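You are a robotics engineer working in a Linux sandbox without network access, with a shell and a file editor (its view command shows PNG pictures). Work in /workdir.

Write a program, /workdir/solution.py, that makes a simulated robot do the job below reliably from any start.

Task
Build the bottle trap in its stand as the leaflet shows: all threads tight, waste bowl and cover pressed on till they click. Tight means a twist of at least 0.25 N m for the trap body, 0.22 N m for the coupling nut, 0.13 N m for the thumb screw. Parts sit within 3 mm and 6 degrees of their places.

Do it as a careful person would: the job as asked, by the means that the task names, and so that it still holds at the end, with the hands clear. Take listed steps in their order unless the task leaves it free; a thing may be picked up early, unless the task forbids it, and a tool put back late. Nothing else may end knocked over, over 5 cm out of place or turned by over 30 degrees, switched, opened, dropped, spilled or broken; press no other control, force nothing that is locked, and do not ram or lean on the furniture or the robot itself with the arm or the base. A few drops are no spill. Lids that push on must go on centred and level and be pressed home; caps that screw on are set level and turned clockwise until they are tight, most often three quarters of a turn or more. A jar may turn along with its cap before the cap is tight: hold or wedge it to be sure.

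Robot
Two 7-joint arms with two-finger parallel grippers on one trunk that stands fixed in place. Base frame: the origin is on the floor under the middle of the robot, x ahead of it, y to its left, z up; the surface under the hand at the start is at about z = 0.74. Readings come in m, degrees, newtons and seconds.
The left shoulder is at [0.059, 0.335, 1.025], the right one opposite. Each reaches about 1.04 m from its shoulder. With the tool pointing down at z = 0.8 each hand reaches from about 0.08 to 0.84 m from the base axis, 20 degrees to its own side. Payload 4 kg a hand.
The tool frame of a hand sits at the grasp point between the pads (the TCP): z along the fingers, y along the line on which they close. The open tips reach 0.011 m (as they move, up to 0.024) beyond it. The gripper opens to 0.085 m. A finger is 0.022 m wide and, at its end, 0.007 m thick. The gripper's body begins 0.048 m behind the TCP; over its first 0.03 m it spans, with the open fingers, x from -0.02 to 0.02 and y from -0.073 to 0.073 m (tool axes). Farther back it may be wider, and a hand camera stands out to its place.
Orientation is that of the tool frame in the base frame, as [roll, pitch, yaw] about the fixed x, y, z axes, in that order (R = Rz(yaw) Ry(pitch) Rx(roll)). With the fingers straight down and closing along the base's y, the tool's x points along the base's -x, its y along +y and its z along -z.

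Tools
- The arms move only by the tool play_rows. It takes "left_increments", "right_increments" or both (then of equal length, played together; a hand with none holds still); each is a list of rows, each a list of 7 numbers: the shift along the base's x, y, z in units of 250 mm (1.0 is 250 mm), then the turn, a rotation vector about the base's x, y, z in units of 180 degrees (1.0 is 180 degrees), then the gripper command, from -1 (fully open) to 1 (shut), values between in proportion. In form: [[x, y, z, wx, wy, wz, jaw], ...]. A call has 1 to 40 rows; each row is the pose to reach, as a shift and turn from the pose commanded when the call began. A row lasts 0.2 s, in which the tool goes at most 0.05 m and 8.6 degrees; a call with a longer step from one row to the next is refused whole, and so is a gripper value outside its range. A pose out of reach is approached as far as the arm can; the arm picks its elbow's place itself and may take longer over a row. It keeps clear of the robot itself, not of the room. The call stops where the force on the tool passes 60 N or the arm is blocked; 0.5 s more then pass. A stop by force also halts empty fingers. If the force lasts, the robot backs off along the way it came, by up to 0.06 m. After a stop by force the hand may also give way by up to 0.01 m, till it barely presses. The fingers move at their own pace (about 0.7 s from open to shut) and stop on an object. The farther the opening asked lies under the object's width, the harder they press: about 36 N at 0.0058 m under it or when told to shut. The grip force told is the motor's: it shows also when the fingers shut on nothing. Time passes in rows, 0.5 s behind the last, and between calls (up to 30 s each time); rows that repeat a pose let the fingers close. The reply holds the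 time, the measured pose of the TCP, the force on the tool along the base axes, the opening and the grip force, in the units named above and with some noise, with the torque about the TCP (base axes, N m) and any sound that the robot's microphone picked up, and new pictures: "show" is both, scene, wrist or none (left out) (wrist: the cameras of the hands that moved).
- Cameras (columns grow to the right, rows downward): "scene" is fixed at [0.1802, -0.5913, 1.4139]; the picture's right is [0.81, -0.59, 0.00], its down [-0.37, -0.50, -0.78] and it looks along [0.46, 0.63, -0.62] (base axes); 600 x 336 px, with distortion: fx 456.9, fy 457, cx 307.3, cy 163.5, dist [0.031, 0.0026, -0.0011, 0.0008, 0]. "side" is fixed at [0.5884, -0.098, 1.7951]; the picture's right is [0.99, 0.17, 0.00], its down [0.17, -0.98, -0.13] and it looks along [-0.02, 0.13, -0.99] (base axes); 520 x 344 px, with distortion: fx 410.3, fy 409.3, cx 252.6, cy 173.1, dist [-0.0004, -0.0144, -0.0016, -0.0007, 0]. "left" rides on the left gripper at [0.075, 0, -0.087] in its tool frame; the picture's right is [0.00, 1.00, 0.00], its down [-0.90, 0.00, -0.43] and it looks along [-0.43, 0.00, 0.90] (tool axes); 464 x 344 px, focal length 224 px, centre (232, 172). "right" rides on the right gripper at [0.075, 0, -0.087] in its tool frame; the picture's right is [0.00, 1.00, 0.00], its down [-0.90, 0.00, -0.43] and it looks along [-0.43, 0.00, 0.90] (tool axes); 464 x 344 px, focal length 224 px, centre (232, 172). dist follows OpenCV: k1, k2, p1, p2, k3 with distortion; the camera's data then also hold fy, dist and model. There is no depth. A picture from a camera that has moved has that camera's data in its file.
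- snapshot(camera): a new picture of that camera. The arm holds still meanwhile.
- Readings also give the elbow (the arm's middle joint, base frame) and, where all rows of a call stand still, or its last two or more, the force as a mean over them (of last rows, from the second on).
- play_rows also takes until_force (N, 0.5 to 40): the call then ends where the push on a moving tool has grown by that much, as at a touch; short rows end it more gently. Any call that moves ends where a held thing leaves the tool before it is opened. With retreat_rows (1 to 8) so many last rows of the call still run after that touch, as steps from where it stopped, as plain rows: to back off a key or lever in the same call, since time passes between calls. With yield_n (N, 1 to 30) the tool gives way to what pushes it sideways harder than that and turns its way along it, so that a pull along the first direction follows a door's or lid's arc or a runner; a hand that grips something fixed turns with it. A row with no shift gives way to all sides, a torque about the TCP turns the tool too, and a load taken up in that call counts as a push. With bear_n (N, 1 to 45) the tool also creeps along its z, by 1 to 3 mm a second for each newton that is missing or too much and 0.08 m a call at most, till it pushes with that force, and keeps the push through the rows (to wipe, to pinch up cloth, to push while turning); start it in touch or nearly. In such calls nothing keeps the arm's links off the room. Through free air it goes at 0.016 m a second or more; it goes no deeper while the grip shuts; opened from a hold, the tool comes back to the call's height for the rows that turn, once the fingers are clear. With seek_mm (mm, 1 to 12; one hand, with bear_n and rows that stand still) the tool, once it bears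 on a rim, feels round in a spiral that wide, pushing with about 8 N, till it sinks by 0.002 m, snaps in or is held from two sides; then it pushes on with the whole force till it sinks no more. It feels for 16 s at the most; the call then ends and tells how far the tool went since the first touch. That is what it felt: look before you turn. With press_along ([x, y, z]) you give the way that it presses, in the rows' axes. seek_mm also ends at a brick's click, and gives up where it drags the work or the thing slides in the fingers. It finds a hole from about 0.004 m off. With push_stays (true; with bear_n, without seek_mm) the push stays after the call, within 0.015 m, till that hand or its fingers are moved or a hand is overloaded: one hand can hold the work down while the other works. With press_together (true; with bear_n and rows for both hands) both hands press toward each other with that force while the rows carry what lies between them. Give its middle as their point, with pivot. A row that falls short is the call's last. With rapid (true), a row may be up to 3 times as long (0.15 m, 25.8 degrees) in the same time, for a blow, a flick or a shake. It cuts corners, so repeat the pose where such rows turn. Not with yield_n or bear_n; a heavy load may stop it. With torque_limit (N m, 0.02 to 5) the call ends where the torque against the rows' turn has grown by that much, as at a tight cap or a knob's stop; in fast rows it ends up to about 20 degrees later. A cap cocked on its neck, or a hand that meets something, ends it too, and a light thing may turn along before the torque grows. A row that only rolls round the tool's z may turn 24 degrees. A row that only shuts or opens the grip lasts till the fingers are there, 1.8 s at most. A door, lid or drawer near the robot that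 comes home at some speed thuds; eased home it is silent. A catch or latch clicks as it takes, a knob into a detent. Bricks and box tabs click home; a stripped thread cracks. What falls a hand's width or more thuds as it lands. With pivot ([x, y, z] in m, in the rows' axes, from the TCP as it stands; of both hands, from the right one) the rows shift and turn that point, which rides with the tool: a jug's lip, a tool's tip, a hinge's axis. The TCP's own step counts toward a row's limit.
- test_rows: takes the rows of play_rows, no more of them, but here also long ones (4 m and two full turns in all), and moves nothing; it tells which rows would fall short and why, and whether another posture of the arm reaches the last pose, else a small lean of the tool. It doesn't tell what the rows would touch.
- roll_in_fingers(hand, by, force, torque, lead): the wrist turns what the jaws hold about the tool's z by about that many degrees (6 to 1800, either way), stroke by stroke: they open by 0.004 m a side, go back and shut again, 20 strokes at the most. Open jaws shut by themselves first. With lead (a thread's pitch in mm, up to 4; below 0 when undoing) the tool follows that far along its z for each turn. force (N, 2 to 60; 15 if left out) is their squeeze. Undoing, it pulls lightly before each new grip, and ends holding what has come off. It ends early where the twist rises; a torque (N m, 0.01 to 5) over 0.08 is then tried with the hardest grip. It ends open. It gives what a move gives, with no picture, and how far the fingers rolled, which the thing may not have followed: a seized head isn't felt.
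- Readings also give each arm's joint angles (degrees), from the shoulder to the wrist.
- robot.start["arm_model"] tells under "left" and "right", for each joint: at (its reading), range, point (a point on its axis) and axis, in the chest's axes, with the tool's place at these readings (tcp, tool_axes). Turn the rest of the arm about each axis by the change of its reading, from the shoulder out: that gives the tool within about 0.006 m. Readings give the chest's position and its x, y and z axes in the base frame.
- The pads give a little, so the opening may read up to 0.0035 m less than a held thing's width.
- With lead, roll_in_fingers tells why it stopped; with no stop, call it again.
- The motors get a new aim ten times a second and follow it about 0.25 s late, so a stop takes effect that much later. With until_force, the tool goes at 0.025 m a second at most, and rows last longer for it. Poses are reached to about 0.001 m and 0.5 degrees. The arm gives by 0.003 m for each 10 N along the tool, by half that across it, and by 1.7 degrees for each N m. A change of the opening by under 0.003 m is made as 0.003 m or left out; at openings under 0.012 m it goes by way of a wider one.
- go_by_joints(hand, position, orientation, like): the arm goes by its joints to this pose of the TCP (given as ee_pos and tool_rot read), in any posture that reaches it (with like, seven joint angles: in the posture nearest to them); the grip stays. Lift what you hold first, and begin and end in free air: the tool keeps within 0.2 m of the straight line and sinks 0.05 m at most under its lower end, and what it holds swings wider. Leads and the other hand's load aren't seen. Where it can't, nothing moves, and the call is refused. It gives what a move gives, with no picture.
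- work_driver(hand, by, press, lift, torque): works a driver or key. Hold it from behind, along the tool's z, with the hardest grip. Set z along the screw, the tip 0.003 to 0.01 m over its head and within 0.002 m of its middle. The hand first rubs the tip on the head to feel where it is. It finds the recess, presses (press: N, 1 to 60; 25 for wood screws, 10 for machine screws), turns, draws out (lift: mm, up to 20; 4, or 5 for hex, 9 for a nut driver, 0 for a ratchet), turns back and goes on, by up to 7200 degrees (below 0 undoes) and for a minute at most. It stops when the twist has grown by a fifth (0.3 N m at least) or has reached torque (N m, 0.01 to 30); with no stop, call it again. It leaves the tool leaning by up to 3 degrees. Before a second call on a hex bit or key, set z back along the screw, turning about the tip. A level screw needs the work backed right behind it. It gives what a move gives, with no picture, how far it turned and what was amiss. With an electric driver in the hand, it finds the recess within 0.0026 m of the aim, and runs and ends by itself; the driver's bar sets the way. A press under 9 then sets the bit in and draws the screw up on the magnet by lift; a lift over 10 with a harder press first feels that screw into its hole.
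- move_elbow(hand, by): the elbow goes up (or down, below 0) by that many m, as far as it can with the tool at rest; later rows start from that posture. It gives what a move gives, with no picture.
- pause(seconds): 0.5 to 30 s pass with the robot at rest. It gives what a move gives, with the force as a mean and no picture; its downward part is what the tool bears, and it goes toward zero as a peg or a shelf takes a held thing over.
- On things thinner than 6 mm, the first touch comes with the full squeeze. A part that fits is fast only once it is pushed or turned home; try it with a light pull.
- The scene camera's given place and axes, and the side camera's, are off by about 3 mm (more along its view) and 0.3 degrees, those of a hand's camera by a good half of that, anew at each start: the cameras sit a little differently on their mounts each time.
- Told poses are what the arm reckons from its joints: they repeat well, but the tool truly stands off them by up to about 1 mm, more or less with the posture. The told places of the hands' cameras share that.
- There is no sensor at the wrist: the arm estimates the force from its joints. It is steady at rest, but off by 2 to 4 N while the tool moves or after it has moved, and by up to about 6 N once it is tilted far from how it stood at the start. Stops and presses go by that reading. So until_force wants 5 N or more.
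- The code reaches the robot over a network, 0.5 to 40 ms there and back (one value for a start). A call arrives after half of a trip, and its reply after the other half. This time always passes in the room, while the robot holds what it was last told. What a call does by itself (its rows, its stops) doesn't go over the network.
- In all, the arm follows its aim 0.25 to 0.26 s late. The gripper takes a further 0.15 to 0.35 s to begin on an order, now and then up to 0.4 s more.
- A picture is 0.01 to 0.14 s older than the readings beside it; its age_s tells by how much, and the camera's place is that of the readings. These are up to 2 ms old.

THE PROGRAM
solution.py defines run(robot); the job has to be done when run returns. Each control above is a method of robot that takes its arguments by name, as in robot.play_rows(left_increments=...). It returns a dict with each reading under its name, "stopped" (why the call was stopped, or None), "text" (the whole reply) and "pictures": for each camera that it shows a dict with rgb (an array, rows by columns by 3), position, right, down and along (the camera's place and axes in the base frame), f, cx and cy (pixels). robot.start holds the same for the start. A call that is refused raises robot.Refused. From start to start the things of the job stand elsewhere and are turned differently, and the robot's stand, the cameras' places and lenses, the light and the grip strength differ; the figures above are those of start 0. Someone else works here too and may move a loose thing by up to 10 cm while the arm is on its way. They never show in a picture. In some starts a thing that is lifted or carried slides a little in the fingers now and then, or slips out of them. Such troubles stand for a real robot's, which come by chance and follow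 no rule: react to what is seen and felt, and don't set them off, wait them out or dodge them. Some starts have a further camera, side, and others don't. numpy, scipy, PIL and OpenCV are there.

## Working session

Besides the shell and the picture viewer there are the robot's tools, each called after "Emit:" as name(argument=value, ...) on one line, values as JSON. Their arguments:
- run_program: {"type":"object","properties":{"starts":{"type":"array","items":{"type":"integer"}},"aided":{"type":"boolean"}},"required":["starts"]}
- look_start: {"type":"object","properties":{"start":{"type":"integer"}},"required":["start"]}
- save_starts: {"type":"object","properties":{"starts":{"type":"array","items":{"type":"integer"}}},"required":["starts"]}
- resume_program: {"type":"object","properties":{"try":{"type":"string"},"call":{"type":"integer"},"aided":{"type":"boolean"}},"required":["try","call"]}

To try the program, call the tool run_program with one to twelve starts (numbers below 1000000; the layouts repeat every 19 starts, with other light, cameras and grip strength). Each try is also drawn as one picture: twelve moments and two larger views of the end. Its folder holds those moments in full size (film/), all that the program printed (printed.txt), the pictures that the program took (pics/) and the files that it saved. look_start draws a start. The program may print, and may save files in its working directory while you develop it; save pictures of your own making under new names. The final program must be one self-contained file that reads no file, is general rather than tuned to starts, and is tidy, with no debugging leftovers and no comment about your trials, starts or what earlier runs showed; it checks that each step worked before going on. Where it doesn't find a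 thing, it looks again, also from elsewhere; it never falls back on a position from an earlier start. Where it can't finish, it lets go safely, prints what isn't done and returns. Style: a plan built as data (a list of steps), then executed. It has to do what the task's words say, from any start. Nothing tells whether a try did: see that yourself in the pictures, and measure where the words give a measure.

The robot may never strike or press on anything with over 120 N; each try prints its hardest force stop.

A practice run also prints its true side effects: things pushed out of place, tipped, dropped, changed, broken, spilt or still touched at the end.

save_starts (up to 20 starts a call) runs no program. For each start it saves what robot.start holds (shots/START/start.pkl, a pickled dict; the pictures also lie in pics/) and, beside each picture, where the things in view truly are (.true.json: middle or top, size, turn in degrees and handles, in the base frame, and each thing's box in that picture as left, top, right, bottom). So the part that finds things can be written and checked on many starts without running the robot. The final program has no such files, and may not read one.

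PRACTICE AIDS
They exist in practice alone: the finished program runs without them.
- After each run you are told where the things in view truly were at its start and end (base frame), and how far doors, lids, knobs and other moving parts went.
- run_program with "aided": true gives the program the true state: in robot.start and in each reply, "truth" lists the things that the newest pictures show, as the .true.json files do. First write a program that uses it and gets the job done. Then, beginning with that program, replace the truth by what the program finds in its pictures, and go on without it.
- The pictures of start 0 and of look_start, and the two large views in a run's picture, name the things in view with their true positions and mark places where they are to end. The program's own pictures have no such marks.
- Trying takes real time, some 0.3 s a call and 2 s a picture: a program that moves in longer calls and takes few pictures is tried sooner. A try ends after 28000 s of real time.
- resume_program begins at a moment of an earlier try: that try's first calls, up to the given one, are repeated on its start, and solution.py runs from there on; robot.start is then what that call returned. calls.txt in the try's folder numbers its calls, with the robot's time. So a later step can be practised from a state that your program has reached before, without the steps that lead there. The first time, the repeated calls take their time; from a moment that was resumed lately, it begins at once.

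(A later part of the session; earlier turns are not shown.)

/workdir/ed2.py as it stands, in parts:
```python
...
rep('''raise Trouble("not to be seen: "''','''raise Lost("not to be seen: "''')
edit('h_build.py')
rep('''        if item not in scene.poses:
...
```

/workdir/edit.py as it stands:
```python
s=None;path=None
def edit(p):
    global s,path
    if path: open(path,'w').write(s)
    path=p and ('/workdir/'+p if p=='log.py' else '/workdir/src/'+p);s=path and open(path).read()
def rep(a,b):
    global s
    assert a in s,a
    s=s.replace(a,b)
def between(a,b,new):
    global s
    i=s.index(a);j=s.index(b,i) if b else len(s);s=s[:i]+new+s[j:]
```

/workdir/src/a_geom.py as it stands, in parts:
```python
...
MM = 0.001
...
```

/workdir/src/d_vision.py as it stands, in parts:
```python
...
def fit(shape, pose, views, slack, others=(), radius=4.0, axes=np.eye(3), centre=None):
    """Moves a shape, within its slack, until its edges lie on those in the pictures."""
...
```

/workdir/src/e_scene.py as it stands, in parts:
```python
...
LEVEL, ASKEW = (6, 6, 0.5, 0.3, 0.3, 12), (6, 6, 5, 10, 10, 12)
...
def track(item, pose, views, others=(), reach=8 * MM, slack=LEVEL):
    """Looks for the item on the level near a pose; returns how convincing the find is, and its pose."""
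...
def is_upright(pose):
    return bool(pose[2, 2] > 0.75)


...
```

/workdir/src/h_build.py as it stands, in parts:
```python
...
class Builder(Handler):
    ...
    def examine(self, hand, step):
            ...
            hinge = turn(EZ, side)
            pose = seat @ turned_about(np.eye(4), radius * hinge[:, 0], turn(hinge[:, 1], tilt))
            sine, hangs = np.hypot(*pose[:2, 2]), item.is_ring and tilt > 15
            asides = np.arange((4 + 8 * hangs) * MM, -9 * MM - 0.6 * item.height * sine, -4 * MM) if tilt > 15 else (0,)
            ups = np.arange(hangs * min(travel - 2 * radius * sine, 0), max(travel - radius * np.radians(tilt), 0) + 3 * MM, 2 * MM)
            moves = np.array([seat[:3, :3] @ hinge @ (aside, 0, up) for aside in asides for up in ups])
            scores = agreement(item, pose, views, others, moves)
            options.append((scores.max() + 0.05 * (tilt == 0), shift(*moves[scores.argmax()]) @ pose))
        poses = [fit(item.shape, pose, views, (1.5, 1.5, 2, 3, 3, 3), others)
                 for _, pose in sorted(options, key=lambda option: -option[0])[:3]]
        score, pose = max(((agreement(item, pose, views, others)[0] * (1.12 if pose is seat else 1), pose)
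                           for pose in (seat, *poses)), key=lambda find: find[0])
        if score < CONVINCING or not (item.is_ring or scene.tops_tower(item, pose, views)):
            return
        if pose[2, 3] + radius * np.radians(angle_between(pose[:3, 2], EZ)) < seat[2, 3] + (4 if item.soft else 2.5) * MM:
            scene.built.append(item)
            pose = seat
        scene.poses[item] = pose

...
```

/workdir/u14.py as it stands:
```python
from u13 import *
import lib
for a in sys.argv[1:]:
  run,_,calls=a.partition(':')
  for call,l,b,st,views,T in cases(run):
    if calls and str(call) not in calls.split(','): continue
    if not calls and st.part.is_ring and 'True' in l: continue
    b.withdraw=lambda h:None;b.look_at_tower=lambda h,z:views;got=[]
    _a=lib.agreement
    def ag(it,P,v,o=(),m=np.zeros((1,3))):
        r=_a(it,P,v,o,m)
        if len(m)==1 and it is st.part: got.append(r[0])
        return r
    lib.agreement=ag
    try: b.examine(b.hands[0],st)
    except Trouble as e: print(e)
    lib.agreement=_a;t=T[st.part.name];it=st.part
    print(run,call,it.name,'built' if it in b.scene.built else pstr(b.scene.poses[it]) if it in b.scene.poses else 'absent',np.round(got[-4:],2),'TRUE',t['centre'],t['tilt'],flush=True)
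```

```bash
cd /workdir && cat > /tmp/e8.py <<'E'
from edit import *
edit('h_build.py')
rep('''        poses = [fit(item.shape, pose, views, (1.5, 1.5, 2, 3, 3, 3), others)
                 for _, pose in sorted(options, key=lambda option: -option[0])[:3]]
''','''        poses = [fit(item.shape, pose, views, (1.5, 1.5, 2, 3, 3, 3), others) if is_upright(pose) else
                 track(item, pose, views, others, 4 * MM, ASKEW)[1] for _, pose in sorted(options, key=lambda option: -option[0])[:4]]
''')
edit(None)
E
PYTHONPATH=. python /tmp/e8.py; (timeout 560 python u14.py 066_start91:902 066_start93:1300,1369,1457 066_start95:405 066_start96:415,500 > /tmp/q1 2>&1 & timeout 560 python u14.py 064_start70:278 064_start75:296  > /tmp/q2 2>&1 & wait); cat /tmp/q1 /tmp/q2 | sed 's/_start/:/; s/yaw *-\?[0-9]* //' | cut -c1-130; grep -a "examine: False.*" runs/06[0-6]*/log.txt | grep -av ABSENT | awk '{for(i=1;i<=NF;i++) if($i=="tilt"){t=$(i+1);break}; if(t>41) print}' | cut -c1-190
```

```text
066:91 902 slip ring [590. -48. 947.] tilt 53 [0.44 0.55 0.78 0.73] TRUE [0.593, -0.046, 0.948] 50
066:93 1300 waste gasket [594. -38. 976.] tilt 40 [0.77 0.52 0.3  0.31] TRUE [0.593, -0.035, 0.977] 40
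066:93 1369 waste gasket [609. -33. 954.] tilt 90 [0.31 0.41 0.33 0.21] TRUE [0.608, -0.027, 0.949] 94
066:93 1457 waste gasket [608. -32. 954.] tilt 91 [0.25 0.5  0.31 0.27] TRUE [0.608, -0.027, 0.949] 94
066:95 405 pipe washer [632.  54. 940.] tilt 57 [0.35 0.39 0.4  0.27] TRUE [0.627, 0.054, 0.946] 62
066:96 415 pipe washer [596.  12. 936.] tilt 87 [0.75 0.4  0.22 0.21] TRUE [0.598, 0.016, 0.936] 87
066:96 500 pipe washer [596.  12. 936.] tilt 87 [0.77 0.37 0.27 0.23] TRUE [0.598, 0.016, 0.936] 87
064:70 278 cup seal [578.  29. 820.] tilt 90 [0.31 0.66 0.25 0.1 ] TRUE [0.577, 0.032, 0.82] 90
064:75 296 cup seal absent [0.31 0.17 0.16 0.18] TRUE [0.584, -0.013, 0.805] 74
runs/064_start69/log.txt:1135 1496.0    examine: False 0.32/0.56 [588.   17.6 973.8] yaw 3.3 tilt 123.0 TRUE [ 409. -184.] yaw 123.0 tilt 91 z [0.752, 0.778]
runs/064_start69/log.txt:1176 1552.2    examine: False 0.28/0.56 [569.4   1.8 976.6] yaw -176.7 tilt 122.8 TRUE [ 409. -184.] yaw 123.0 tilt 91 z [0.752, 0.778]
runs/064_start69/log.txt:1190 1582.5    examine: False 0.28/0.56 [569.5   2.4 975.7] yaw -176.7 tilt 122.6 TRUE [ 409. -184.] yaw 123.0 tilt 91 z [0.752, 0.778]
runs/064_start69/log.txt:1204 1613.3    examine: False 0.25/0.56 [569.5   1.9 976.5] yaw -176.7 tilt 122.9 TRUE [ 409. -184.] yaw 123.0 tilt 91 z [0.752, 0.778]
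runs/064_start69/log.txt:1218 1646.3    examine: False 0.28/0.56 [569.5   1.7 976.6] yaw -176.7 tilt 122.9 TRUE [ 409. -184.] yaw 123.0 tilt 91 z [0.752, 0.778]
runs/064_start69/log.txt:1232 1676.6    examine: False 0.26/0.56 [571.9  -5.5 974.5] yaw -99.2 tilt 122.1 TRUE [ 409. -184.] yaw 123.0 tilt 91 z [0.752, 0.778]
runs/064_start69/log.txt:1246 1708.1    examine: False 0.28/0.56 [569.3   2.3 976.8] yaw -176.7 tilt 123.0 TRUE [ 409. -184.] yaw 123.0 tilt 91 z [0.752, 0.778]
runs/066_start91/log.txt: 253  388.7    examine: False 0.35/0.58 [582.4 -51.9 832.1] yaw -22.3 tilt 41.8 TRUE [580. -53.] yaw -103.0 tilt 37 z [0.808, 0.862]
runs/066_start91/log.txt: 743 1155.4    examine: False 0.32/0.60 [583.9 -46.1 945.5] yaw -21.9 tilt 41.7 TRUE [585. -41.] yaw -134.0 tilt 53 z [0.922, 0.973]
runs/066_start91/log.txt: 902 1374.1    examine: False 0.32/0.67 [588.4 -49.5 943.6] yaw 29.9 tilt 41.9 TRUE [593. -46.] yaw -64.0 tilt 50 z [0.926, 0.97]
runs/066_start94/log.txt: 177  259.0    examine: False 0.40/0.52 [583.3 -58.5 834.3] yaw -13.2 tilt 45.0 TRUE [584. -61.] yaw -106.0 tilt 46 z [0.81, 0.86]
runs/066_start94/log.txt: 220  316.7    examine: False 0.43/0.52 [582.9 -56.  832.2] yaw -11.6 tilt 41.7 TRUE [583. -60.] yaw -106.0 tilt 43 z [0.812, 0.858]
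runs/066_start95/log.txt: 405  567.7    examine: False 0.29/0.62 [629.4  53.6 945.2] yaw -54.3 tilt 45.5 TRUE [627.  54.] yaw -120.0 tilt 62 z [0.92, 0.972]
runs/066_start98/log.txt: 165  267.6    examine: False 0.27/0.54 [631.1 -40.6 833.5] yaw -7.6 tilt 41.9 TRUE [630. -40.] yaw -109.0 tilt 42 z [0.806, 0.865]
```

```bash
cd /workdir && ls && wc -l src/*.py && cat mk3.sh && ls runs | tail -15
```

```text
__pycache__
cs.py
cut.sh
dev.py
devlib.py
dimfit.py
e1.py
ed1.py
ed2.py
edit.py
ex.sh
geo.py
gv.py
held.py
lg.sh
lib.py
log.py
log.txt
mc.py
mc1.txt
mc2.py
mc2.txt
mcd.py
mk.sh
mk2.sh
mk3.sh
mk4.sh
mont.py
o0.txt
o1.txt
old
par.sh
pics
q.py
q2.py
q3.py
q4.py
q5.py
runs
s1.py
shots
show.py
sm.sh
solution.py
src
src_bak1
src_bak2
src_bak3
src_bak4
src_bak5
src_bak6
src_bak7
src_bak8
src_bak9
start0
t11.py
tab.py
u1.py
u11.py
u12.py
u13.py
u14.py
u15.py
u2.py
u3.py
u4.py
u5.py
u6.py
u8.py
u9.py
v
vis0.py
w1.py
w2.py
w3.py
w4.py
y0.py
y1.py
y2.py
y3.py
y4.py
y5.py
y6.py
   229 src/a_geom.py
    94 src/b_parts.py
    76 src/c_hand.py
   262 src/d_vision.py
   310 src/e_scene.py
   205 src/f_arm.py
   498 src/g_job.py
   406 src/h_build.py
    69 src/i_plan.py
  2149 total
#!/bin/bash
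(for f in src/*.py; do cat $f; echo; echo; done; cat log.py "$@") > solution.py
065_start84
065_start85
065_start86
065_start87
065_start88
066_start89
066_start90
066_start91
066_start92
066_start93
066_start94
066_start95
066_start96
066_start97
066_start98
```

```bash
cd /workdir && cat src/a_geom.py src/b_parts.py src/c_hand.py
```

```text
import itertools
from contextlib import contextmanager
from dataclasses import dataclass, replace
from functools import cached_property, lru_cache, partial

import cv2
import numpy as np
from scipy import ndimage, optimize
from scipy.spatial.transform import Rotation

MM = 0.001
EX, EY, EZ = np.eye(3)


# ---------------------------------------------------------------- frames

def turn(axis, degrees):
    return Rotation.from_rotvec(np.asarray(axis, float) * degrees, degrees=True).as_matrix()


def frame(rot=np.eye(3), pos=(0, 0, 0)):
    pose = np.eye(4)
    pose[:3, :3], pose[:3, 3] = rot, pos
    return pose


def shift(x=0.0, y=0.0, z=0.0):
    return frame(pos=(x, y, z))


def inverse(pose):
    return frame(pose[:3, :3].T, -pose[:3, :3].T @ pose[:3, 3])


def apply(pose, points):
    return np.asarray(points) @ pose[:3, :3].T + pose[:3, 3]


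def rotation_vector(rot):
    return Rotation.from_matrix(rot).as_rotvec(degrees=True)


def unit(vector):
    return vector / np.maximum(np.linalg.norm(vector, axis=-1, keepdims=True), 1e-12)


def angle_between(a, b):
    return float(np.degrees(np.arccos(np.clip(unit(a) @ unit(b), -1, 1))))


def heading(vector):
    return float(np.degrees(np.arctan2(vector[1], vector[0])))


def wrap(degrees, period=360.0):
    return (degrees + period / 2) % period - period / 2


def turned_about(pose, point, rot):
    return frame(rot, point - rot @ point) @ pose


def blend(start, end, share):
    rot = Rotation.from_rotvec(rotation_vector(end[:3, :3] @ start[:3, :3].T) * share, degrees=True).as_matrix()
    return frame(rot @ start[:3, :3], start[:3, 3] + share * (end[:3, 3] - start[:3, 3]))


def gap(a, b):
    """Distance and angle between two poses."""
    return np.linalg.norm(a[:3, 3] - b[:3, 3]), np.linalg.norm(rotation_vector(a[:3, :3] @ b[:3, :3].T))


# ---------------------------------------------------------------- shapes

class Solid:
    """A turned solid, or a regular prism, from its counter-clockwise (radius, height) outline in mm."""

    CELL = 0.25 * MM

    def __init__(self, outline, sides=0, pose=np.eye(4)):
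        self.outline = np.array(outline, float) * MM
        self.sides, self.pose, self.to_local = sides, pose, np.linalg.inv(pose)
        cells = np.round(self.outline / self.CELL).astype(np.int32) + 8
        cells[cells[:, 0] == 8, 0] = 0
        section = np.zeros(cells.max(0)[::-1] + 8, np.uint8)
        cv2.fillPoly(section, [cells], 1)
        self.section = cv2.erode(section, np.ones((4, 4), np.uint8)).astype(bool)

    def contains(self, points):
        x, y, z = np.moveaxis(apply(self.to_local, points), -1, 0)
        radius = np.hypot(x, y)
        if self.sides:
            step = 2 * np.pi / self.sides
            radius = radius * np.cos((np.arctan2(y, x) + step / 2) % step - step / 2)
        rows, cols = self.section.shape
        return self.section[np.clip((z / self.CELL + 8.5).astype(int), 0, rows - 1),
                            np.minimum((radius / self.CELL + 8.5).astype(int), cols - 1)]

    def ring(self, radius, height, angles):
        if self.sides:
            step = 2 * np.pi / self.sides
            facing = np.round(angles / step) * step
            radius = radius / np.cos(angles - facing)
        else:
            facing = angles
        flat = np.zeros_like(angles)
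        return (np.stack([radius * np.cos(angles), radius * np.sin(angles), flat + height], -1),
                np.stack([-np.sin(facing), np.cos(facing), flat], -1))

    def edges(self, eye, spacing):
        """Points and tangents of the creases and of the outline as seen from the eye."""
        ex, ey, ez = apply(self.to_local, eye)
        found = []
        for (r0, z0), (r1, z1) in zip(self.outline, np.roll(self.outline, -1, 0)):
            if r0 > 0:
                count = max(8, int(2 * np.pi * r0 / spacing))
                found.append(self.ring(r0, z0, (np.arange(count) + 0.5) * 2 * np.pi / count))
            if z1 - z0 < 2.4 * MM or min(r0, r1) <= 0:
                continue
            if self.sides:
                angles = (np.arange(self.sides) + 0.5) * 2 * np.pi / self.sides
            else:
                cosine = (r0 + (r1 - r0) / (z1 - z0) * (ez - z0)) / max(np.hypot(ex, ey), 1e-9)
                if abs(cosine) >= 1:
                    continue
                angles = np.arctan2(ey, ex) + np.arccos(cosine) * np.array([-1, 1])
            count = max(1, int((z1 - z0) / spacing))
            share = (np.arange(count)[:, None] + 0.5) / count
            for low, high in zip(self.ring(r0, z0, angles)[0], self.ring(r1, z1, angles)[0]):
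                found.append((low + share * (high - low), np.tile(unit(high - low), (count, 1))))
        points, tangents = (np.concatenate(column) for column in zip(*found))
        return apply(self.pose, points), tangents @ self.pose[:3, :3].T

    def surface(self, spacing):
        points = []
        for start, end in zip(self.outline, np.roll(self.outline, -1, 0)):
            count = max(1, int(round(np.linalg.norm(end - start) / spacing)))
            for radius, height in start + (end - start) * np.arange(count)[:, None] / count:
                around = max(1, int(np.ceil(2 * np.pi * radius / spacing)))
                points.append(self.ring(radius, height, np.arange(around) * 2 * np.pi / around)[0])
        return apply(self.pose, np.concatenate(points))


class Hoop(Solid):
    """A ring with a well rounded section, from its radii and its height in mm."""

    def __init__(self, inner, outer, height):
        self.middle, self.half = np.array([[outer + inner, height], [outer - inner, height]]) / 2
        super().__init__(self.farthest(np.array([turn(EZ, angle)[:2, 0] for angle in range(0, 360, 45)])))

    def farthest(self, directions):
        """The points of the section that lie farthest out in these directions."""
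        along = unit(directions * self.half).round(6)
        return self.middle + self.half * np.sign(along) * np.abs(along) ** 0.55

    def edges(self, eye, spacing):
        angles = np.linspace(0, 2 * np.pi, max(8, int(2 * np.pi * self.middle[0] * MM / spacing)), endpoint=False)
        sight = np.c_[eye[0] * np.cos(angles) + eye[1] * np.sin(angles), 0 * angles + eye[2]] / MM - self.middle
        normals = sight[:, ::-1] * (1, -1)
        return self.ring(*self.farthest(np.concatenate([normals, -normals])).T * MM, np.tile(angles, 2))


class Box:
    """A box between two corners given in mm."""

    def __init__(self, low, high):
        self.low, self.high = np.array(low, float) * MM, np.array(high, float) * MM

    def contains(self, points):
        return np.all((points > self.low + 0.3 * MM) & (points < self.high - 0.3 * MM), -1)

    def edges(self, eye, spacing):
        points, tangents = [], []
        for axis in range(3):
            count = max(1, int((self.high - self.low)[axis] / spacing))
            for corner in itertools.product(*[(self.low[i], self.high[i]) if i != axis else (0,) for i in range(3)]):
                along = self.low[axis] + (self.high - self.low)[axis] * (np.arange(count) + 0.5) / count
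                points.append(np.array(corner) + along[:, None] * np.eye(3)[axis])
                tangents.append(np.tile(np.eye(3)[axis], (count, 1)))
        return np.concatenate(points), np.concatenate(tangents)

    def surface(self, spacing):
        ticks = [np.linspace(a, b, int(np.ceil((b - a) / spacing)) + 1) for a, b in zip(self.low, self.high)]
        points = np.stack(np.meshgrid(*ticks), -1).reshape(-1, 3)
        return points[~self.contains(points)]


class Shape:
    """A union of solids."""

    def __init__(self, *solids):
        self.solids = solids
        self.cloud = np.concatenate([solid.surface(4 * MM) for solid in solids])
        self.middle = (self.cloud.min(0) + self.cloud.max(0)) / 2
        self.reach = np.linalg.norm(self.cloud - self.middle, axis=1).max()
        self.samples = self.cloud[np.linspace(0, len(self.cloud) - 1, 97).astype(int)]

    def contains(self, points):
        return np.any([solid.contains(points) for solid in self.solids], 0)

    def hides(self, points, eye, step=1.0 * MM):
        """Which points lie behind this shape as seen from the eye, all in the shape's frame."""
        hidden = np.zeros(len(points), bool)
        rays = unit(eye - points)
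        nearest = np.sum((self.middle - points) * rays, 1)
        chord = self.reach ** 2 - np.sum((self.middle - points) ** 2, 1) + nearest ** 2
        close = (chord > 0) & (nearest + np.sqrt(np.abs(chord)) > 0)
        if close.any():
            first = np.maximum(nearest - np.sqrt(np.abs(chord)), 0.6 * MM)[close]
            length = (nearest + np.sqrt(np.abs(chord)))[close] - first
            travel = first[:, None] + np.arange(0, max(length.max(), step), step)
            samples = points[close, None] + travel[..., None] * rays[close, None]
            hidden[close] = self.contains(samples.astype(np.float32)).any(1)
        return hidden

    def visible_edges(self, eye, spacing):
        points, tangents = (np.concatenate(column) for column in zip(*[s.edges(eye, spacing) for s in self.solids]))
        seen = ~self.hides(points, eye)
        return points[seen], tangents[seen]

    def settled(self, down):
        """The pose in which the shape comes to rest at height 0 when it is set down this way round."""
        arms, basis = self.cloud - self.cloud.mean(0), np.eye(3)[np.abs(down) < 0.5]
        if not down[2]:
            lean = optimize.minimize(lambda lean: (arms @ unit(down + lean @ basis)).max(), [0, 0], method="Nelder-Mead",
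                                     options={"initial_simplex": [[0.05, 0.05], [-0.05, 0.05], [0, -0.05]]}).x
            down = unit(down + lean @ basis)
        rot = turn(unit(np.cross(down, -EZ)) if down[2] < 1 else EX, angle_between(down, -EZ))
        return frame(rot, -EZ * (self.cloud @ rot[2]).min())
# ---------------------------------------------------------------- the kit (lengths in mm)

def tube(inner, outer, height, foot=0.0):
    return [(inner, foot), (outer, foot), (outer, foot + height), (inner, foot + height)]


def turned(*outline):
    return Shape(Solid(outline))


def rails(x, y):
    return [Box((x - 34, y + side * 12 - 3.3, 0), (x + 34, y + side * 12 + 3.3, 7)) for side in (-1, 1)]


@dataclass(frozen=True, eq=False)
class Item:
    """A piece of the kit. Its frame has the origin under its foot and z along its axis."""

    name: str
    colour: str
    shape: Shape
    width: float = 0.0       # across the place where it is gripped
    grip: float = 0.0        # of the finger tips above its foot
    foot_grip: float = 0.0   # the same, when it stands on its head and is taken by its foot
    seat: float = 0.0        # of its foot above the board, once it is home
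    proud: float = 0.0       # how far above the seat it rests before it is screwed or pressed home
    period: float = 0.0      # degrees after which it looks the same again; 0 if it is round
    soft: bool = False       # a rubber ring, which is fitted by its wall

    @property
    def height(self):
        return self.shape.cloud[:, 2].max()

    @property
    def is_ring(self):
        return bool(self.height < 10 * MM)

    def span(self, height, reach):
        """Its greatest width within some reach of a height, in mm."""
        points = self.shape.solids[0].surface(2 * MM)
        return round(2 * np.hypot(*points[np.abs(points[:, 2] - height) <= reach, :2].T).max(initial=0) / MM, 1)

    @cached_property
    def rests(self):
        """The ways it can lie on a level surface: upright, on a side, upside down; a ring also on its rails."""
        if self.is_ring:
            return [shift(z=RAIL_HEIGHT), np.eye(4)]
        side = self.shape.settled(EY)
        sides = [side] if abs(side[2, 2]) < 0.99 else []
        if self.period == 360:
            sides += [side @ frame(turn(EZ, -roll)) for roll in (102, 204)]
        return [np.eye(4), *sides, self.shape.settled(EZ)]


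TABLE_HEIGHT, BOARD_THICKNESS, RAIL_HEIGHT = 0.74, 16 * MM, 7 * MM
BOARD_HALF_SIZE = np.array([145, 360]) * MM
SCREW_PEG = shift(5 * MM, -220 * MM)
FIXTURES = Shape(*rails(95, 130), *rails(-85, 220), *rails(-85, 305), *rails(5, -130), *rails(95, -130),
                 Solid(tube(0, 12, 22), pose=shift(5 * MM, 220 * MM)), Solid(tube(3.4, 9, 15), pose=SCREW_PEG))
BOARD = Item("parts board", "board", Shape(Box((-145, -360, -16), (145, 360, 0)), *FIXTURES.solids), period=360)
STAND = Item("stand", "wood", Shape(Box((-70, -80, 0), (70, 80, 20)),
                                    Solid(tube(25.8, 36, 14, 20), 6, frame(turn(EZ, 90)))), period=180)

CUP = Item("trap cup", "white", Shape(
    Solid([(0, 15.4), (29.6, 15.4), (29.6, 40.6), (26.1, 40.6), (26.1, 58), (23.3, 58), (23.3, 19), (0, 19)]),
    Solid(tube(0, 25.2, 15.4), 6, frame(turn(EZ, 90)))), width=52, grip=44, foot_grip=28, seat=20, period=60)
SIEVE = Item("hair sieve", "teal", turned((0, 0), (22.5, 0), (22.5, 49), (19.4, 49), (19.4, 2), (0, 2)),
             width=44.8, grip=40.5, foot_grip=15, seat=39)
SEAL = Item("cup seal", "black", Shape(Hoop(26.6, 30, 5)), grip=1.5, seat=60.4, soft=True)
BODY = Item("trap body", "white", Shape(
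    Solid([(27, 0), (29.7, 0), (29.7, 62.5), (27.4, 64.5), (20.9, 64.5), (20.9, 76), (16.6, 76), (16.6, 60), (27, 60)]),
    Solid(tube(13, 16, 42.5, 27), pose=frame(turn(EY, 90), (0, 0, 43 * MM)))),
    width=42, grip=66, foot_grip=20, seat=65, proud=6, period=360)
PIPE = Item("dip pipe", "grey", turned((13.3, 0), (15.8, 0), (15.8, 71.6), (19.3, 71.6), (19.3, 74.6), (15.8, 74.6),
                                       (15.8, 127), (13.3, 127)), width=32, grip=98, foot_grip=25, seat=69.4)
WASHER = Item("pipe washer", "red", Shape(Hoop(16.5, 20.5, 7)), grip=2.7, seat=144, soft=True)
SLIP_RING = Item("slip ring", "blue", Shape(Hoop(16.6, 20.5, 5)), width=40.8, grip=0.5, seat=151)
NUT = Item("coupling nut", "white", turned((22.2, 0), (25.3, 0), (25.3, 29), (17.2, 29), (17.2, 26.2), (22.2, 26.2)),
           width=50.8, grip=13, foot_grip=15, seat=131, proud=6)
BOWL = Item("waste bowl", "white", turned(
    (16.3, 0), (20, 0), (20, 19.2), (25.7, 19.2), (25.7, 36.7), (29.9, 36.7), (29.9, 40.5), (24.2, 40.5), (24.2, 48),
    (22.1, 48), (22.1, 22), (6.5, 22), (6.5, 29.5), (3.3, 29.5), (3.3, 18), (16.3, 18)),
    width=48.4, grip=41.5, foot_grip=15, seat=178, proud=1.2)
GASKET = Item("waste gasket", "orange", Shape(Hoop(24.9, 30, 5)), grip=1.7, seat=218.4, soft=True)
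FIBRE_WASHER = Item("fibre washer", "yellow", Shape(Hoop(24.7, 30, 4)), width=59.6, grip=0.5, seat=223.2)
STRAINER = Item("waste strainer", "steel", turned(
    (3.7, 0), (21.3, 0), (21.3, 16.1), (29.7, 16.1), (29.7, 18.5), (19.1, 18.5), (19.1, 2.2), (3.7, 2.2)),
    width=59.2, grip=12, foot_grip=11, seat=211.2)
SCREW = Item("thumb screw", "brass", turned((0, 0), (2.7, 0), (2.7, 13.2), (8.8, 13.2), (8.8, 43), (0, 43)),
             width=17.6, grip=30, foot_grip=22, seat=202, proud=6)
COVER = Item("waste cover", "steel", turned(
    (9.3, 0), (13.8, 0), (13.8, 11.2), (29, 11.2), (29, 15.7), (25.9, 18.8), (0, 18.8), (0, 11.2), (9.3, 11.2)),
    width=57.6, grip=9, foot_grip=9, seat=233.6, proud=1.6)
PARTS = (CUP, SIEVE, SEAL, BODY, PIPE, WASHER, SLIP_RING, NUT, BOWL, GASKET, FIBRE_WASHER, STRAINER, SCREW, COVER)
# ---------------------------------------------------------------- the hand (tool frame)

FULL_OPENING, PAD_HALF_WIDTH, JAW_ROOM = 0.085, 11 * MM, 10 * MM
DOWN = np.diag([-1.0, 1.0, -1.0])
HAND_BULK = Shape(Box((-45, -76, -360), (98, 76, -25)))


def tip_reach(opening):
    """How far the finger tips reach beyond the tool's origin at this opening."""
    sine = 0.643 - (FULL_OPENING - opening) / 2 / 0.05715
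    return 0.011 + 0.05715 * (np.sqrt(1 - sine ** 2) - 0.766)


def tool_rotation(yaw, pitch=0.0):
    """Fingers down, camera opposite to the yaw heading; the pitch swings the fingers toward that heading."""
    return turn(EZ, yaw) @ turn(EY, -pitch) @ DOWN


def hand_boxes(opening):
    """Boxes that enclose the hand and the wrist; the first two are the pads."""
    y, z = opening / 2 / MM, tip_reach(opening) / MM
    fingers = [(11, y, y + 7, z - 37.5, z), (8, y, y + 15, z - 10, z - 4), (8, y, y + 19, z - 17, z - 10),
               (12, y, y + 25, z - 26, z - 17), (18, y, y + 33, z - 45, z - 26),
               (20, max(y - 8, 0), min(y + 45, 76), z - 62, z - 42), (20, 0, 76, -92, z - 60)]
    boxes = [Box((-x, min(s * y0, s * y1), z0), (x, max(s * y0, s * y1), z1))
             for x, y0, y1, z0, z1 in fingers for s in (-1, 1)]
    return boxes + [Box((-20, -42, -100), (20, 42, -48)), Box((-55, -20, -121), (-30, 20, -81)),
                    Box((62, -25, -115), (98, 25, -81)), Box((38, -20, -125), (75, 20, -100)),
                    Box((35, -45, -177), (85, 45, -128)), Box((-42, -42, -360), (42, 42, -97))]


@lru_cache
def hand_cloud(opening):
    """Points on the hand, closer together on the fingers."""
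    return np.concatenate([box.surface((5 if i < 10 else 12) * MM) for i, box in enumerate(hand_boxes(opening))])


@dataclass(frozen=True, eq=False)
class Grasp:
    """A way to hold a part: the tool's pose in the part's frame, the width between the pads, and how poor a way it is."""

    tool: np.ndarray
    width: float
    cost: float = 0.0

    @property
    def opening(self):
        return self.width + JAW_ROOM


def clasp(width, grip, spin=0.0, pitch=0.0, deepest=np.inf):
    """A grasp across a part's axis, with the pads' lowest corner at the grip height, at most so deep past the axis."""
    cosine, sine, reach = np.cos(np.radians(pitch)), np.sin(np.radians(abs(pitch))), tip_reach(width)
    past_axis = min(max(PAD_HALF_WIDTH * (2 * cosine - max(0, 1 - abs(pitch) / 30)), 10 * MM), deepest)
    along = (past_axis - reach * sine - PAD_HALF_WIDTH * abs(cosine)) * np.sign(pitch)
    tool = frame(tool_rotation(0, pitch), (along, 0, grip + reach * cosine + PAD_HALF_WIDTH * sine))
    return Grasp(frame(turn(EZ, spin)) @ tool, width)


def pinch(width, grip, spin, pitch, aside=0.0, roll=0.0):
    """A grasp with the middle of the finger tips at the grip height, this far aside from the part's axis."""
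    tips = frame(turn(EX, roll) @ tool_rotation(0, pitch), (0, aside, grip))
    return Grasp(frame(turn(EZ, spin)) @ tips @ shift(z=-tip_reach(width)), width)


def end_pinch(length, spin, past_axis, aside, side):
    """A grasp with a finger on each end of a part, coming from the side that lies opposite to the spin heading."""
    tips = frame(np.transpose([side * EY, side * EZ, EX]), (past_axis, aside, length / 2))
    return Grasp(frame(turn(EZ, spin)) @ tips @ shift(z=-tip_reach(length)), length)


def wall_pinch(ring, grip, spin, pitch, side, roll=0.0):
    """A grasp with one finger inside the ring; the flat pad bridges the inner curve."""
    outer, inner = ring.shape.solids[0].outline[[0, 4], 0]
    width = outer - np.sqrt(inner ** 2 - PAD_HALF_WIDTH ** 2)
    return pinch(width, grip, spin, pitch, side * (outer - width / 2), roll)
```

```bash
cd /workdir && cat src/d_vision.py
```

```text
# ---------------------------------------------------------------- pictures

BOARD_RGB = np.array([72.0, 88.0, 76.0])
# log(red/green), log(blue/green), their spread, and the range of log brightness, with the board at BOARD_RGB
COLOURS = {"board": (-0.18, -0.13, 0.07, 3.3, 4.62), "table": (-0.20, -0.17, 0.07, 4.8, 5.5),
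           "wood": (0.30, -0.38, 0.12, 3.6, 5.4), "white": (0.04, 0.01, 0.08, 4.3, 5.9),
           "grey": (0.02, 0.04, 0.08, 3.4, 5.1), "steel": (0.03, 0.03, 0.08, 3.6, 5.9),
           "black": (0.0, -0.06, 0.16, 2.0, 3.95), "teal": (-0.80, 0.0, 0.30, 2.6, 5.0),
           "blue": (-0.24, 0.39, 0.20, 3.6, 5.4), "red": (0.85, -0.12, 0.25, 3.2, 5.2),
           "orange": (0.61, -0.65, 0.20, 3.4, 5.2), "yellow": (0.17, -0.80, 0.21, 3.6, 5.4),
           "brass": (0.27, -0.93, 0.26, 3.0, 5.4)}
KINDRED = ({"white", "grey", "steel", "black"}, {"yellow", "brass"})
DIRECTIONS = 8


def kin_of(colour):
    """The colours that a picture does not tell from this one."""
    return next((group for group in KINDRED if colour in group), {colour})


class View:
    """A hand camera's picture with the camera's pose; the hand in it is masked out."""

    def __init__(self, picture, tool, opening, mount, tint=None):
        axes = Rotation.from_matrix(np.transpose([picture[key] for key in ("right", "down", "along")])).as_matrix()
        self.told, self.tool, self.opening = frame(axes, picture["position"]), tool, opening
        self.focal, self.centre = picture["f"], np.array([picture["cx"], picture["cy"]]) - 0.5
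        self.raw = cv2.GaussianBlur(np.asarray(picture["rgb"], np.float32), (0, 0), 0.6)
        self.size = np.array(self.raw.shape[1::-1])
        self.set_mount(mount)
        self.tint = self.board_colour() if tint is None else tint
        self.image, self.shares = np.float32(self.raw * BOARD_RGB / self.tint), {}

    def set_mount(self, mount):
        self.camera = self.told @ mount
        self.eye = self.camera[:3, 3]
        hand = np.zeros(self.raw.shape[:2], np.uint8)
        for box in hand_boxes(self.opening)[:15]:
            corners = self.project(apply(self.tool, list(itertools.product(*zip(box.low, box.high)))))
            cv2.fillConvexPoly(hand, cv2.convexHull(np.round(corners).astype(np.int32)), 1)
        self.free = cv2.dilate(hand, np.ones((5, 5), np.uint8)) == 0
        self.free[:3], self.free[-3:], self.free[:, :3], self.free[:, -3:] = False, False, False, False

    def move(self, offset):
        """Corrects where the hand stood when the picture was taken."""
        self.told, self.tool, self.camera = (shift(*offset) @ pose for pose in (self.told, self.tool, self.camera))
        self.eye = self.camera[:3, 3]

    def board_colour(self):
        """The darker green in the picture."""
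        red, green, blue = np.moveaxis(self.raw, -1, 0)
        greenish = self.free & (green > 1.04 * red) & (green > 1.06 * blue) & (green > 30)
        pixels = self.raw[greenish] if greenish.any() else BOARD_RGB[None]
        return np.median(pixels[pixels[:, 1] <= np.median(pixels[:, 1])], 0)

    def project(self, points):
        local = (points - self.eye) @ self.camera[:3, :3]
        return local[..., :2] / np.maximum(local[..., 2:], 0.005) * self.focal + self.centre

    def pixels(self, uv):
        cols, rows = np.moveaxis(np.clip(uv + 0.5, 0, self.size - 1).astype(int), -1, 0)
        return rows, cols

    def sees(self, points):
        return self.free[self.pixels(self.project(points))]

    def share(self, colour):
        """For each pixel, how surely it has this colour rather than an unrelated one."""
        if colour not in self.shares:
            red, green, blue = cv2.split(np.log(self.image + 8))
            level, likeness = (red + green + blue) / 3, {}
            for name, (warm, cool, spread, darkest, brightest) in COLOURS.items():
                if name == colour or name not in kin_of(colour):
                    misfit = (((red - green - warm) ** 2 + (blue - green - cool) ** 2) / spread ** 2
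                              + (level - np.clip(level, darkest, brightest)) ** 2 / 0.12 ** 2)
                    likeness[name] = 1 / (1 + misfit / 2) ** 2
            self.shares[colour] = (likeness[colour] / (np.max(list(likeness.values()), 0) + 0.01)) ** 2
        return self.shares[colour]

    @cached_property
    def edge_maps(self):
        """For each direction across an edge, how clear an edge there is at each pixel."""
        smooth = np.log(cv2.GaussianBlur(self.image, (0, 0), 0.5) + 25)
        across, down = (cv2.Sobel(smooth, -1, dx, 1 - dx) / 8 for dx in (1, 0))
        total = np.linalg.norm(np.hypot(across, down), axis=2) + 1e-6
        maps = []
        for angle in np.arange(DIRECTIONS) * np.pi / DIRECTIONS:
            slope = np.linalg.norm(across * np.cos(angle) + down * np.sin(angle), axis=2)
            maps.append(slope ** 2 / (slope ** 2 + 0.055 ** 2) * (slope / total) ** 4)
        return np.array(maps, np.float32)

    def hidden(self, points, others):
        hidden = np.zeros(len(points), bool)
        for shape, pose in others:
            back = inverse(pose)
            hidden |= shape.hides(apply(back, points), apply(back, self.eye))
        return hidden

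    def shown(self, item, pose, others=()):
        """The share of the item that is in the picture and not hidden."""
        points = apply(pose, item.shape.samples[::2])
        return np.mean(self.sees(points) & ~self.hidden(points, others))

    def outline(self, shape, pose, others=(), pixels=2.5):
        """The shape's edge points and tangents (in its frame) that the camera can see."""
        eye = apply(inverse(pose), self.eye)
        spacing = pixels * np.linalg.norm(eye - shape.middle) / self.focal
        points, tangents = shape.visible_edges(eye, spacing)
        seen = ~self.hidden(apply(pose, points), others)
        return points[seen], tangents[seen]

    def across(self, points, tangents):
        """Pixels of edge points and the unit normals of the edges in the picture."""
        uv = self.project(points)
        along = unit(self.project(points + 1e-4 * tangents) - uv)
        return uv, along[:, ::-1] * [-1, 1]

    def measure(self, pose, outline, radius):
        """Finds the picture's edges near an outline: world points, pixel gradients, offsets and weights."""
        points = apply(pose, outline[0])
        uv, normal = self.across(points, outline[1] @ pose[:3, :3].T)
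        steps = np.arange(-radius - 1, radius + 1.01, 0.25)
        profile = 0
        for side in (-1, 0, 1):
            at = np.float32(uv[:, None] + steps[:, None] * normal[:, None] + side * (normal[:, ::-1] * [1, -1])[:, None])
            profile = profile + cv2.remap(self.image, at[..., 0], at[..., 1], cv2.INTER_CUBIC) / 3
        slope, steps = np.linalg.norm(profile[:, 4:] - profile[:, :-4], axis=2), steps[3:-3]
        before, here, after = slope[:, :-2], slope[:, 1:-1], slope[:, 2:]
        merit = (here >= after) * (here > before) * np.minimum(here, 30) * np.exp(-(steps / radius) ** 2)
        best = np.arange(len(uv)), merit.argmax(1)
        offset = steps[best[1]] + 0.125 * (before - after)[best] / np.minimum((before - 2 * here + after)[best], -1e-6)
        weight = np.clip((here[best] - 4) / 15, 0, 1) * (merit[best] > 0) / (1 + (offset / (0.4 * radius)) ** 2) ** 2
        gradient = np.stack([np.sum((self.project(points + 1e-5 * axis) - uv) * normal, 1) / 1e-5
                             for axis in np.eye(3)], 1)
        return points, gradient, np.where(weight > 0, offset, 0), weight * self.free[self.pixels(uv)]

    def edge_layers(self, normal):
        return np.round(np.arctan2(normal[:, 1], normal[:, 0]) * DIRECTIONS / np.pi).astype(int) % DIRECTIONS

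    def clarity(self, shape, pose, others=(), moves=np.zeros((1, 3)), toll=0.0):
        """How many clear edges of the picture lie on the shape's, after each move, less a toll for each one expected."""
        points, tangents = self.outline(shape, pose, others)
        points = apply(pose, points)
        layers = self.edge_layers(self.across(points, tangents @ pose[:3, :3].T)[1])
        at = self.pixels(self.project(points + moves[:, None]))
        return np.sum((self.edge_maps[(layers, *at)] - toll) * self.free[at], 1)

    def agreement(self, item, pose, others=(), moves=np.zeros((1, 3))):
        """How well edges and colours bear out the item at the pose, after each move, and how much of it shows."""
        points, tangents = self.outline(item.shape, pose, pixels=4)
        points, body = apply(pose, points), apply(pose, item.shape.samples)
        uv, normal = self.across(points, tangents @ pose[:3, :3].T)
        facing = self.edge_layers(normal)
        distance = np.linalg.norm(apply(pose, item.shape.middle) - self.eye)
        sideways = np.c_[normal, 0 * facing] @ self.camera[:3, :3].T * 3.5 * distance / self.focal
        beside = np.concatenate([points + sideways, points - sideways])
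        behind = beside + unit(beside - self.eye) * 2 * item.shape.reach
        beside = beside[~self.hidden(behind, [(item.shape, pose)])]
        means, shown = [], 1.0
        for samples, layer in ((points, None), (body, self.share(item.colour)), (beside, self.share(item.colour))):
            rows, cols = self.pixels(self.project(samples + moves[:, None]))
            seen = self.free[rows, cols] & ~self.hidden(samples, others)
            values = self.edge_maps[facing, rows, cols] if layer is None else layer[rows, cols]
            means.append(np.sum(values * seen, 1) / (seen.sum(1) + 1))
            shown = np.minimum(shown, seen.sum(1) / (len(samples) + 1))
        return np.sqrt(np.maximum(means[0] * (means[1] - means[2]), 0)), shown


# ---------------------------------------------------------------- fitting shapes to pictures

def twist_rows(points, gradient, centre, axes):
    """How a shift and a turn about the centre, in these axes, move edge points across their edges."""
    return np.hstack([gradient @ axes, np.cross(points - centre, gradient) @ axes])


def twisted(pose, twist, centre, axes=np.eye(3)):
    rot = Rotation.from_rotvec(axes @ twist[3:]).as_matrix()
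    return shift(*(axes @ twist[:3])) @ turned_about(pose, centre, rot)


def variances(slack):
    """Variances from a slack: three shifts in mm and three turns in degrees."""
    return (np.array(slack) * np.repeat([MM, np.pi / 180], 3)) ** 2


def fit(shape, pose, views, slack, others=(), radius=4.0, axes=np.eye(3), centre=None):
    """Moves a shape, within its slack, until its edges lie on those in the pictures."""
    centre = apply(pose, shape.middle) if centre is None else centre
    prior, twist, found = 1 / variances(slack), np.zeros(6), pose
    for step in range(9):
        if step in (0, 4):
            outlines = [view.outline(shape, found, others) for view in views]
        matrix, vector = np.diag(prior), -prior * twist
        for view, outline in zip(views, outlines):
            if len(outline[0]):
                points, gradient, offset, weight = view.measure(found, outline, max(1.5, radius * 0.72 ** step))
                rows = twist_rows(points, gradient, centre + axes @ twist[:3], axes)
                depth = np.r_[0.008 * (centre - view.eye) @ axes, 0, 0, 0]
                doubt = np.diag(variances((0.2, 0.2, 0.2, 0.4, 0.4, 0.1))) + np.outer(depth, depth)
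                weighted = np.linalg.solve(np.eye(6) + (rows.T * weight) @ rows @ doubt, rows.T * weight)
                matrix, vector = matrix + weighted @ rows, vector + weighted @ offset
        twist = twist + np.linalg.solve(matrix, vector)
        found = twisted(pose, twist, centre, axes)
    return found


def level_moves(reach, step):
    steps = np.arange(-reach, reach + step / 2, step)
    return np.array([(x, y, 0) for x in steps for y in steps])


def clearest(things, views, reach, others=()):
    """The level shift, within the reach, that puts the edges of these shapes and poses on the clearest ones seen."""
    moves = level_moves(reach, reach / 10)
    scores = sum(view.clarity(*thing, [*others, *(rest for rest in things if rest is not thing)], moves)
                 for thing in things for view in views)
    return shift(*moves[scores.argmax()])


def rough_mount(views, landmarks):
    """The shift of a camera across its tool with which views at several headings agree best on the landmarks."""
    moves, side = level_moves(16 * MM, MM), 33
    maps = np.reshape([[view.clarity(*landmark, moves=moves) for view in views] for landmark in landmarks],
                      (len(landmarks), len(views), side, side))

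    def clarity(offset):
        cells = [(view.tool[:2, :3] @ offset) / MM for view in views]
        return sum(sum(ndimage.shift(seen, by, order=1) for seen, by in zip(row, cells)).max() for row in maps)

    to_camera = views[0].told[:3, :3].T @ views[0].tool[:3, :3]
    return shift(*to_camera @ max(level_moves(9 * MM, MM), key=clarity))


def calibrate(views, landmarks, mount):
    """Finds how a camera sits on its mount, and where the landmarks are, from views at several headings."""
    for view in views:
        view.set_mount(mount)
    poses = [clearest([landmark], views, 10 * MM) @ landmark[1] for landmark in landmarks]
    prior = 1 / np.concatenate([variances((2, 2, 2, 0.2, 0.2, 0.2))] + [variances((20, 20, 0.2, 0.03, 0.03, 3))] * len(poses))
    state = np.r_[mount[:3, 3], np.radians(rotation_vector(mount[:3, :3])), np.zeros(6 * len(poses))]
    for step in range(10):
        if step in (0, 5):
            outlines = [[view.outline(shape, pose, pixels=4) for (shape, _), pose in zip(landmarks, poses)]
                        for view in views]
        matrix, vector = np.diag(prior), -prior * state
        for view, sights in zip(views, outlines):
            square, column = np.zeros_like(matrix), np.zeros_like(vector)
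            for i, (pose, outline) in enumerate(zip(poses, sights)):
                points, gradient, offset, weight = view.measure(pose, outline, max(1.5, 4 * 0.8 ** step))
                rows = np.zeros((len(points), len(prior)))
                rows[:, :6] = -twist_rows(points, gradient, view.eye, view.camera[:3, :3])
                rows[:, 6 * i + 6:6 * i + 12] = twist_rows(points, gradient, pose[:3, 3], np.eye(3))
                square, column = square + (rows.T * weight) @ rows, column + rows.T @ (weight * offset)
            own = square[:, :6] @ np.linalg.inv(square[:6, :6] + np.diag(1 / variances((0.3, 0.3, 0.3, 0.04, 0.04, 0.04))))
            matrix, vector = matrix + square - own @ square[:6], vector + column - own @ column[:6]
        change = np.linalg.solve(matrix, vector)
        state += change
        mount = mount @ twisted(np.eye(4), change[:6], np.zeros(3))
        poses = [twisted(pose, change[6 * i + 6:6 * i + 12], pose[:3, 3]) for i, pose in enumerate(poses)]
        for view in views:
            view.set_mount(mount)
    return mount, [(shape, pose) for (shape, _), pose in zip(landmarks, poses)]
```

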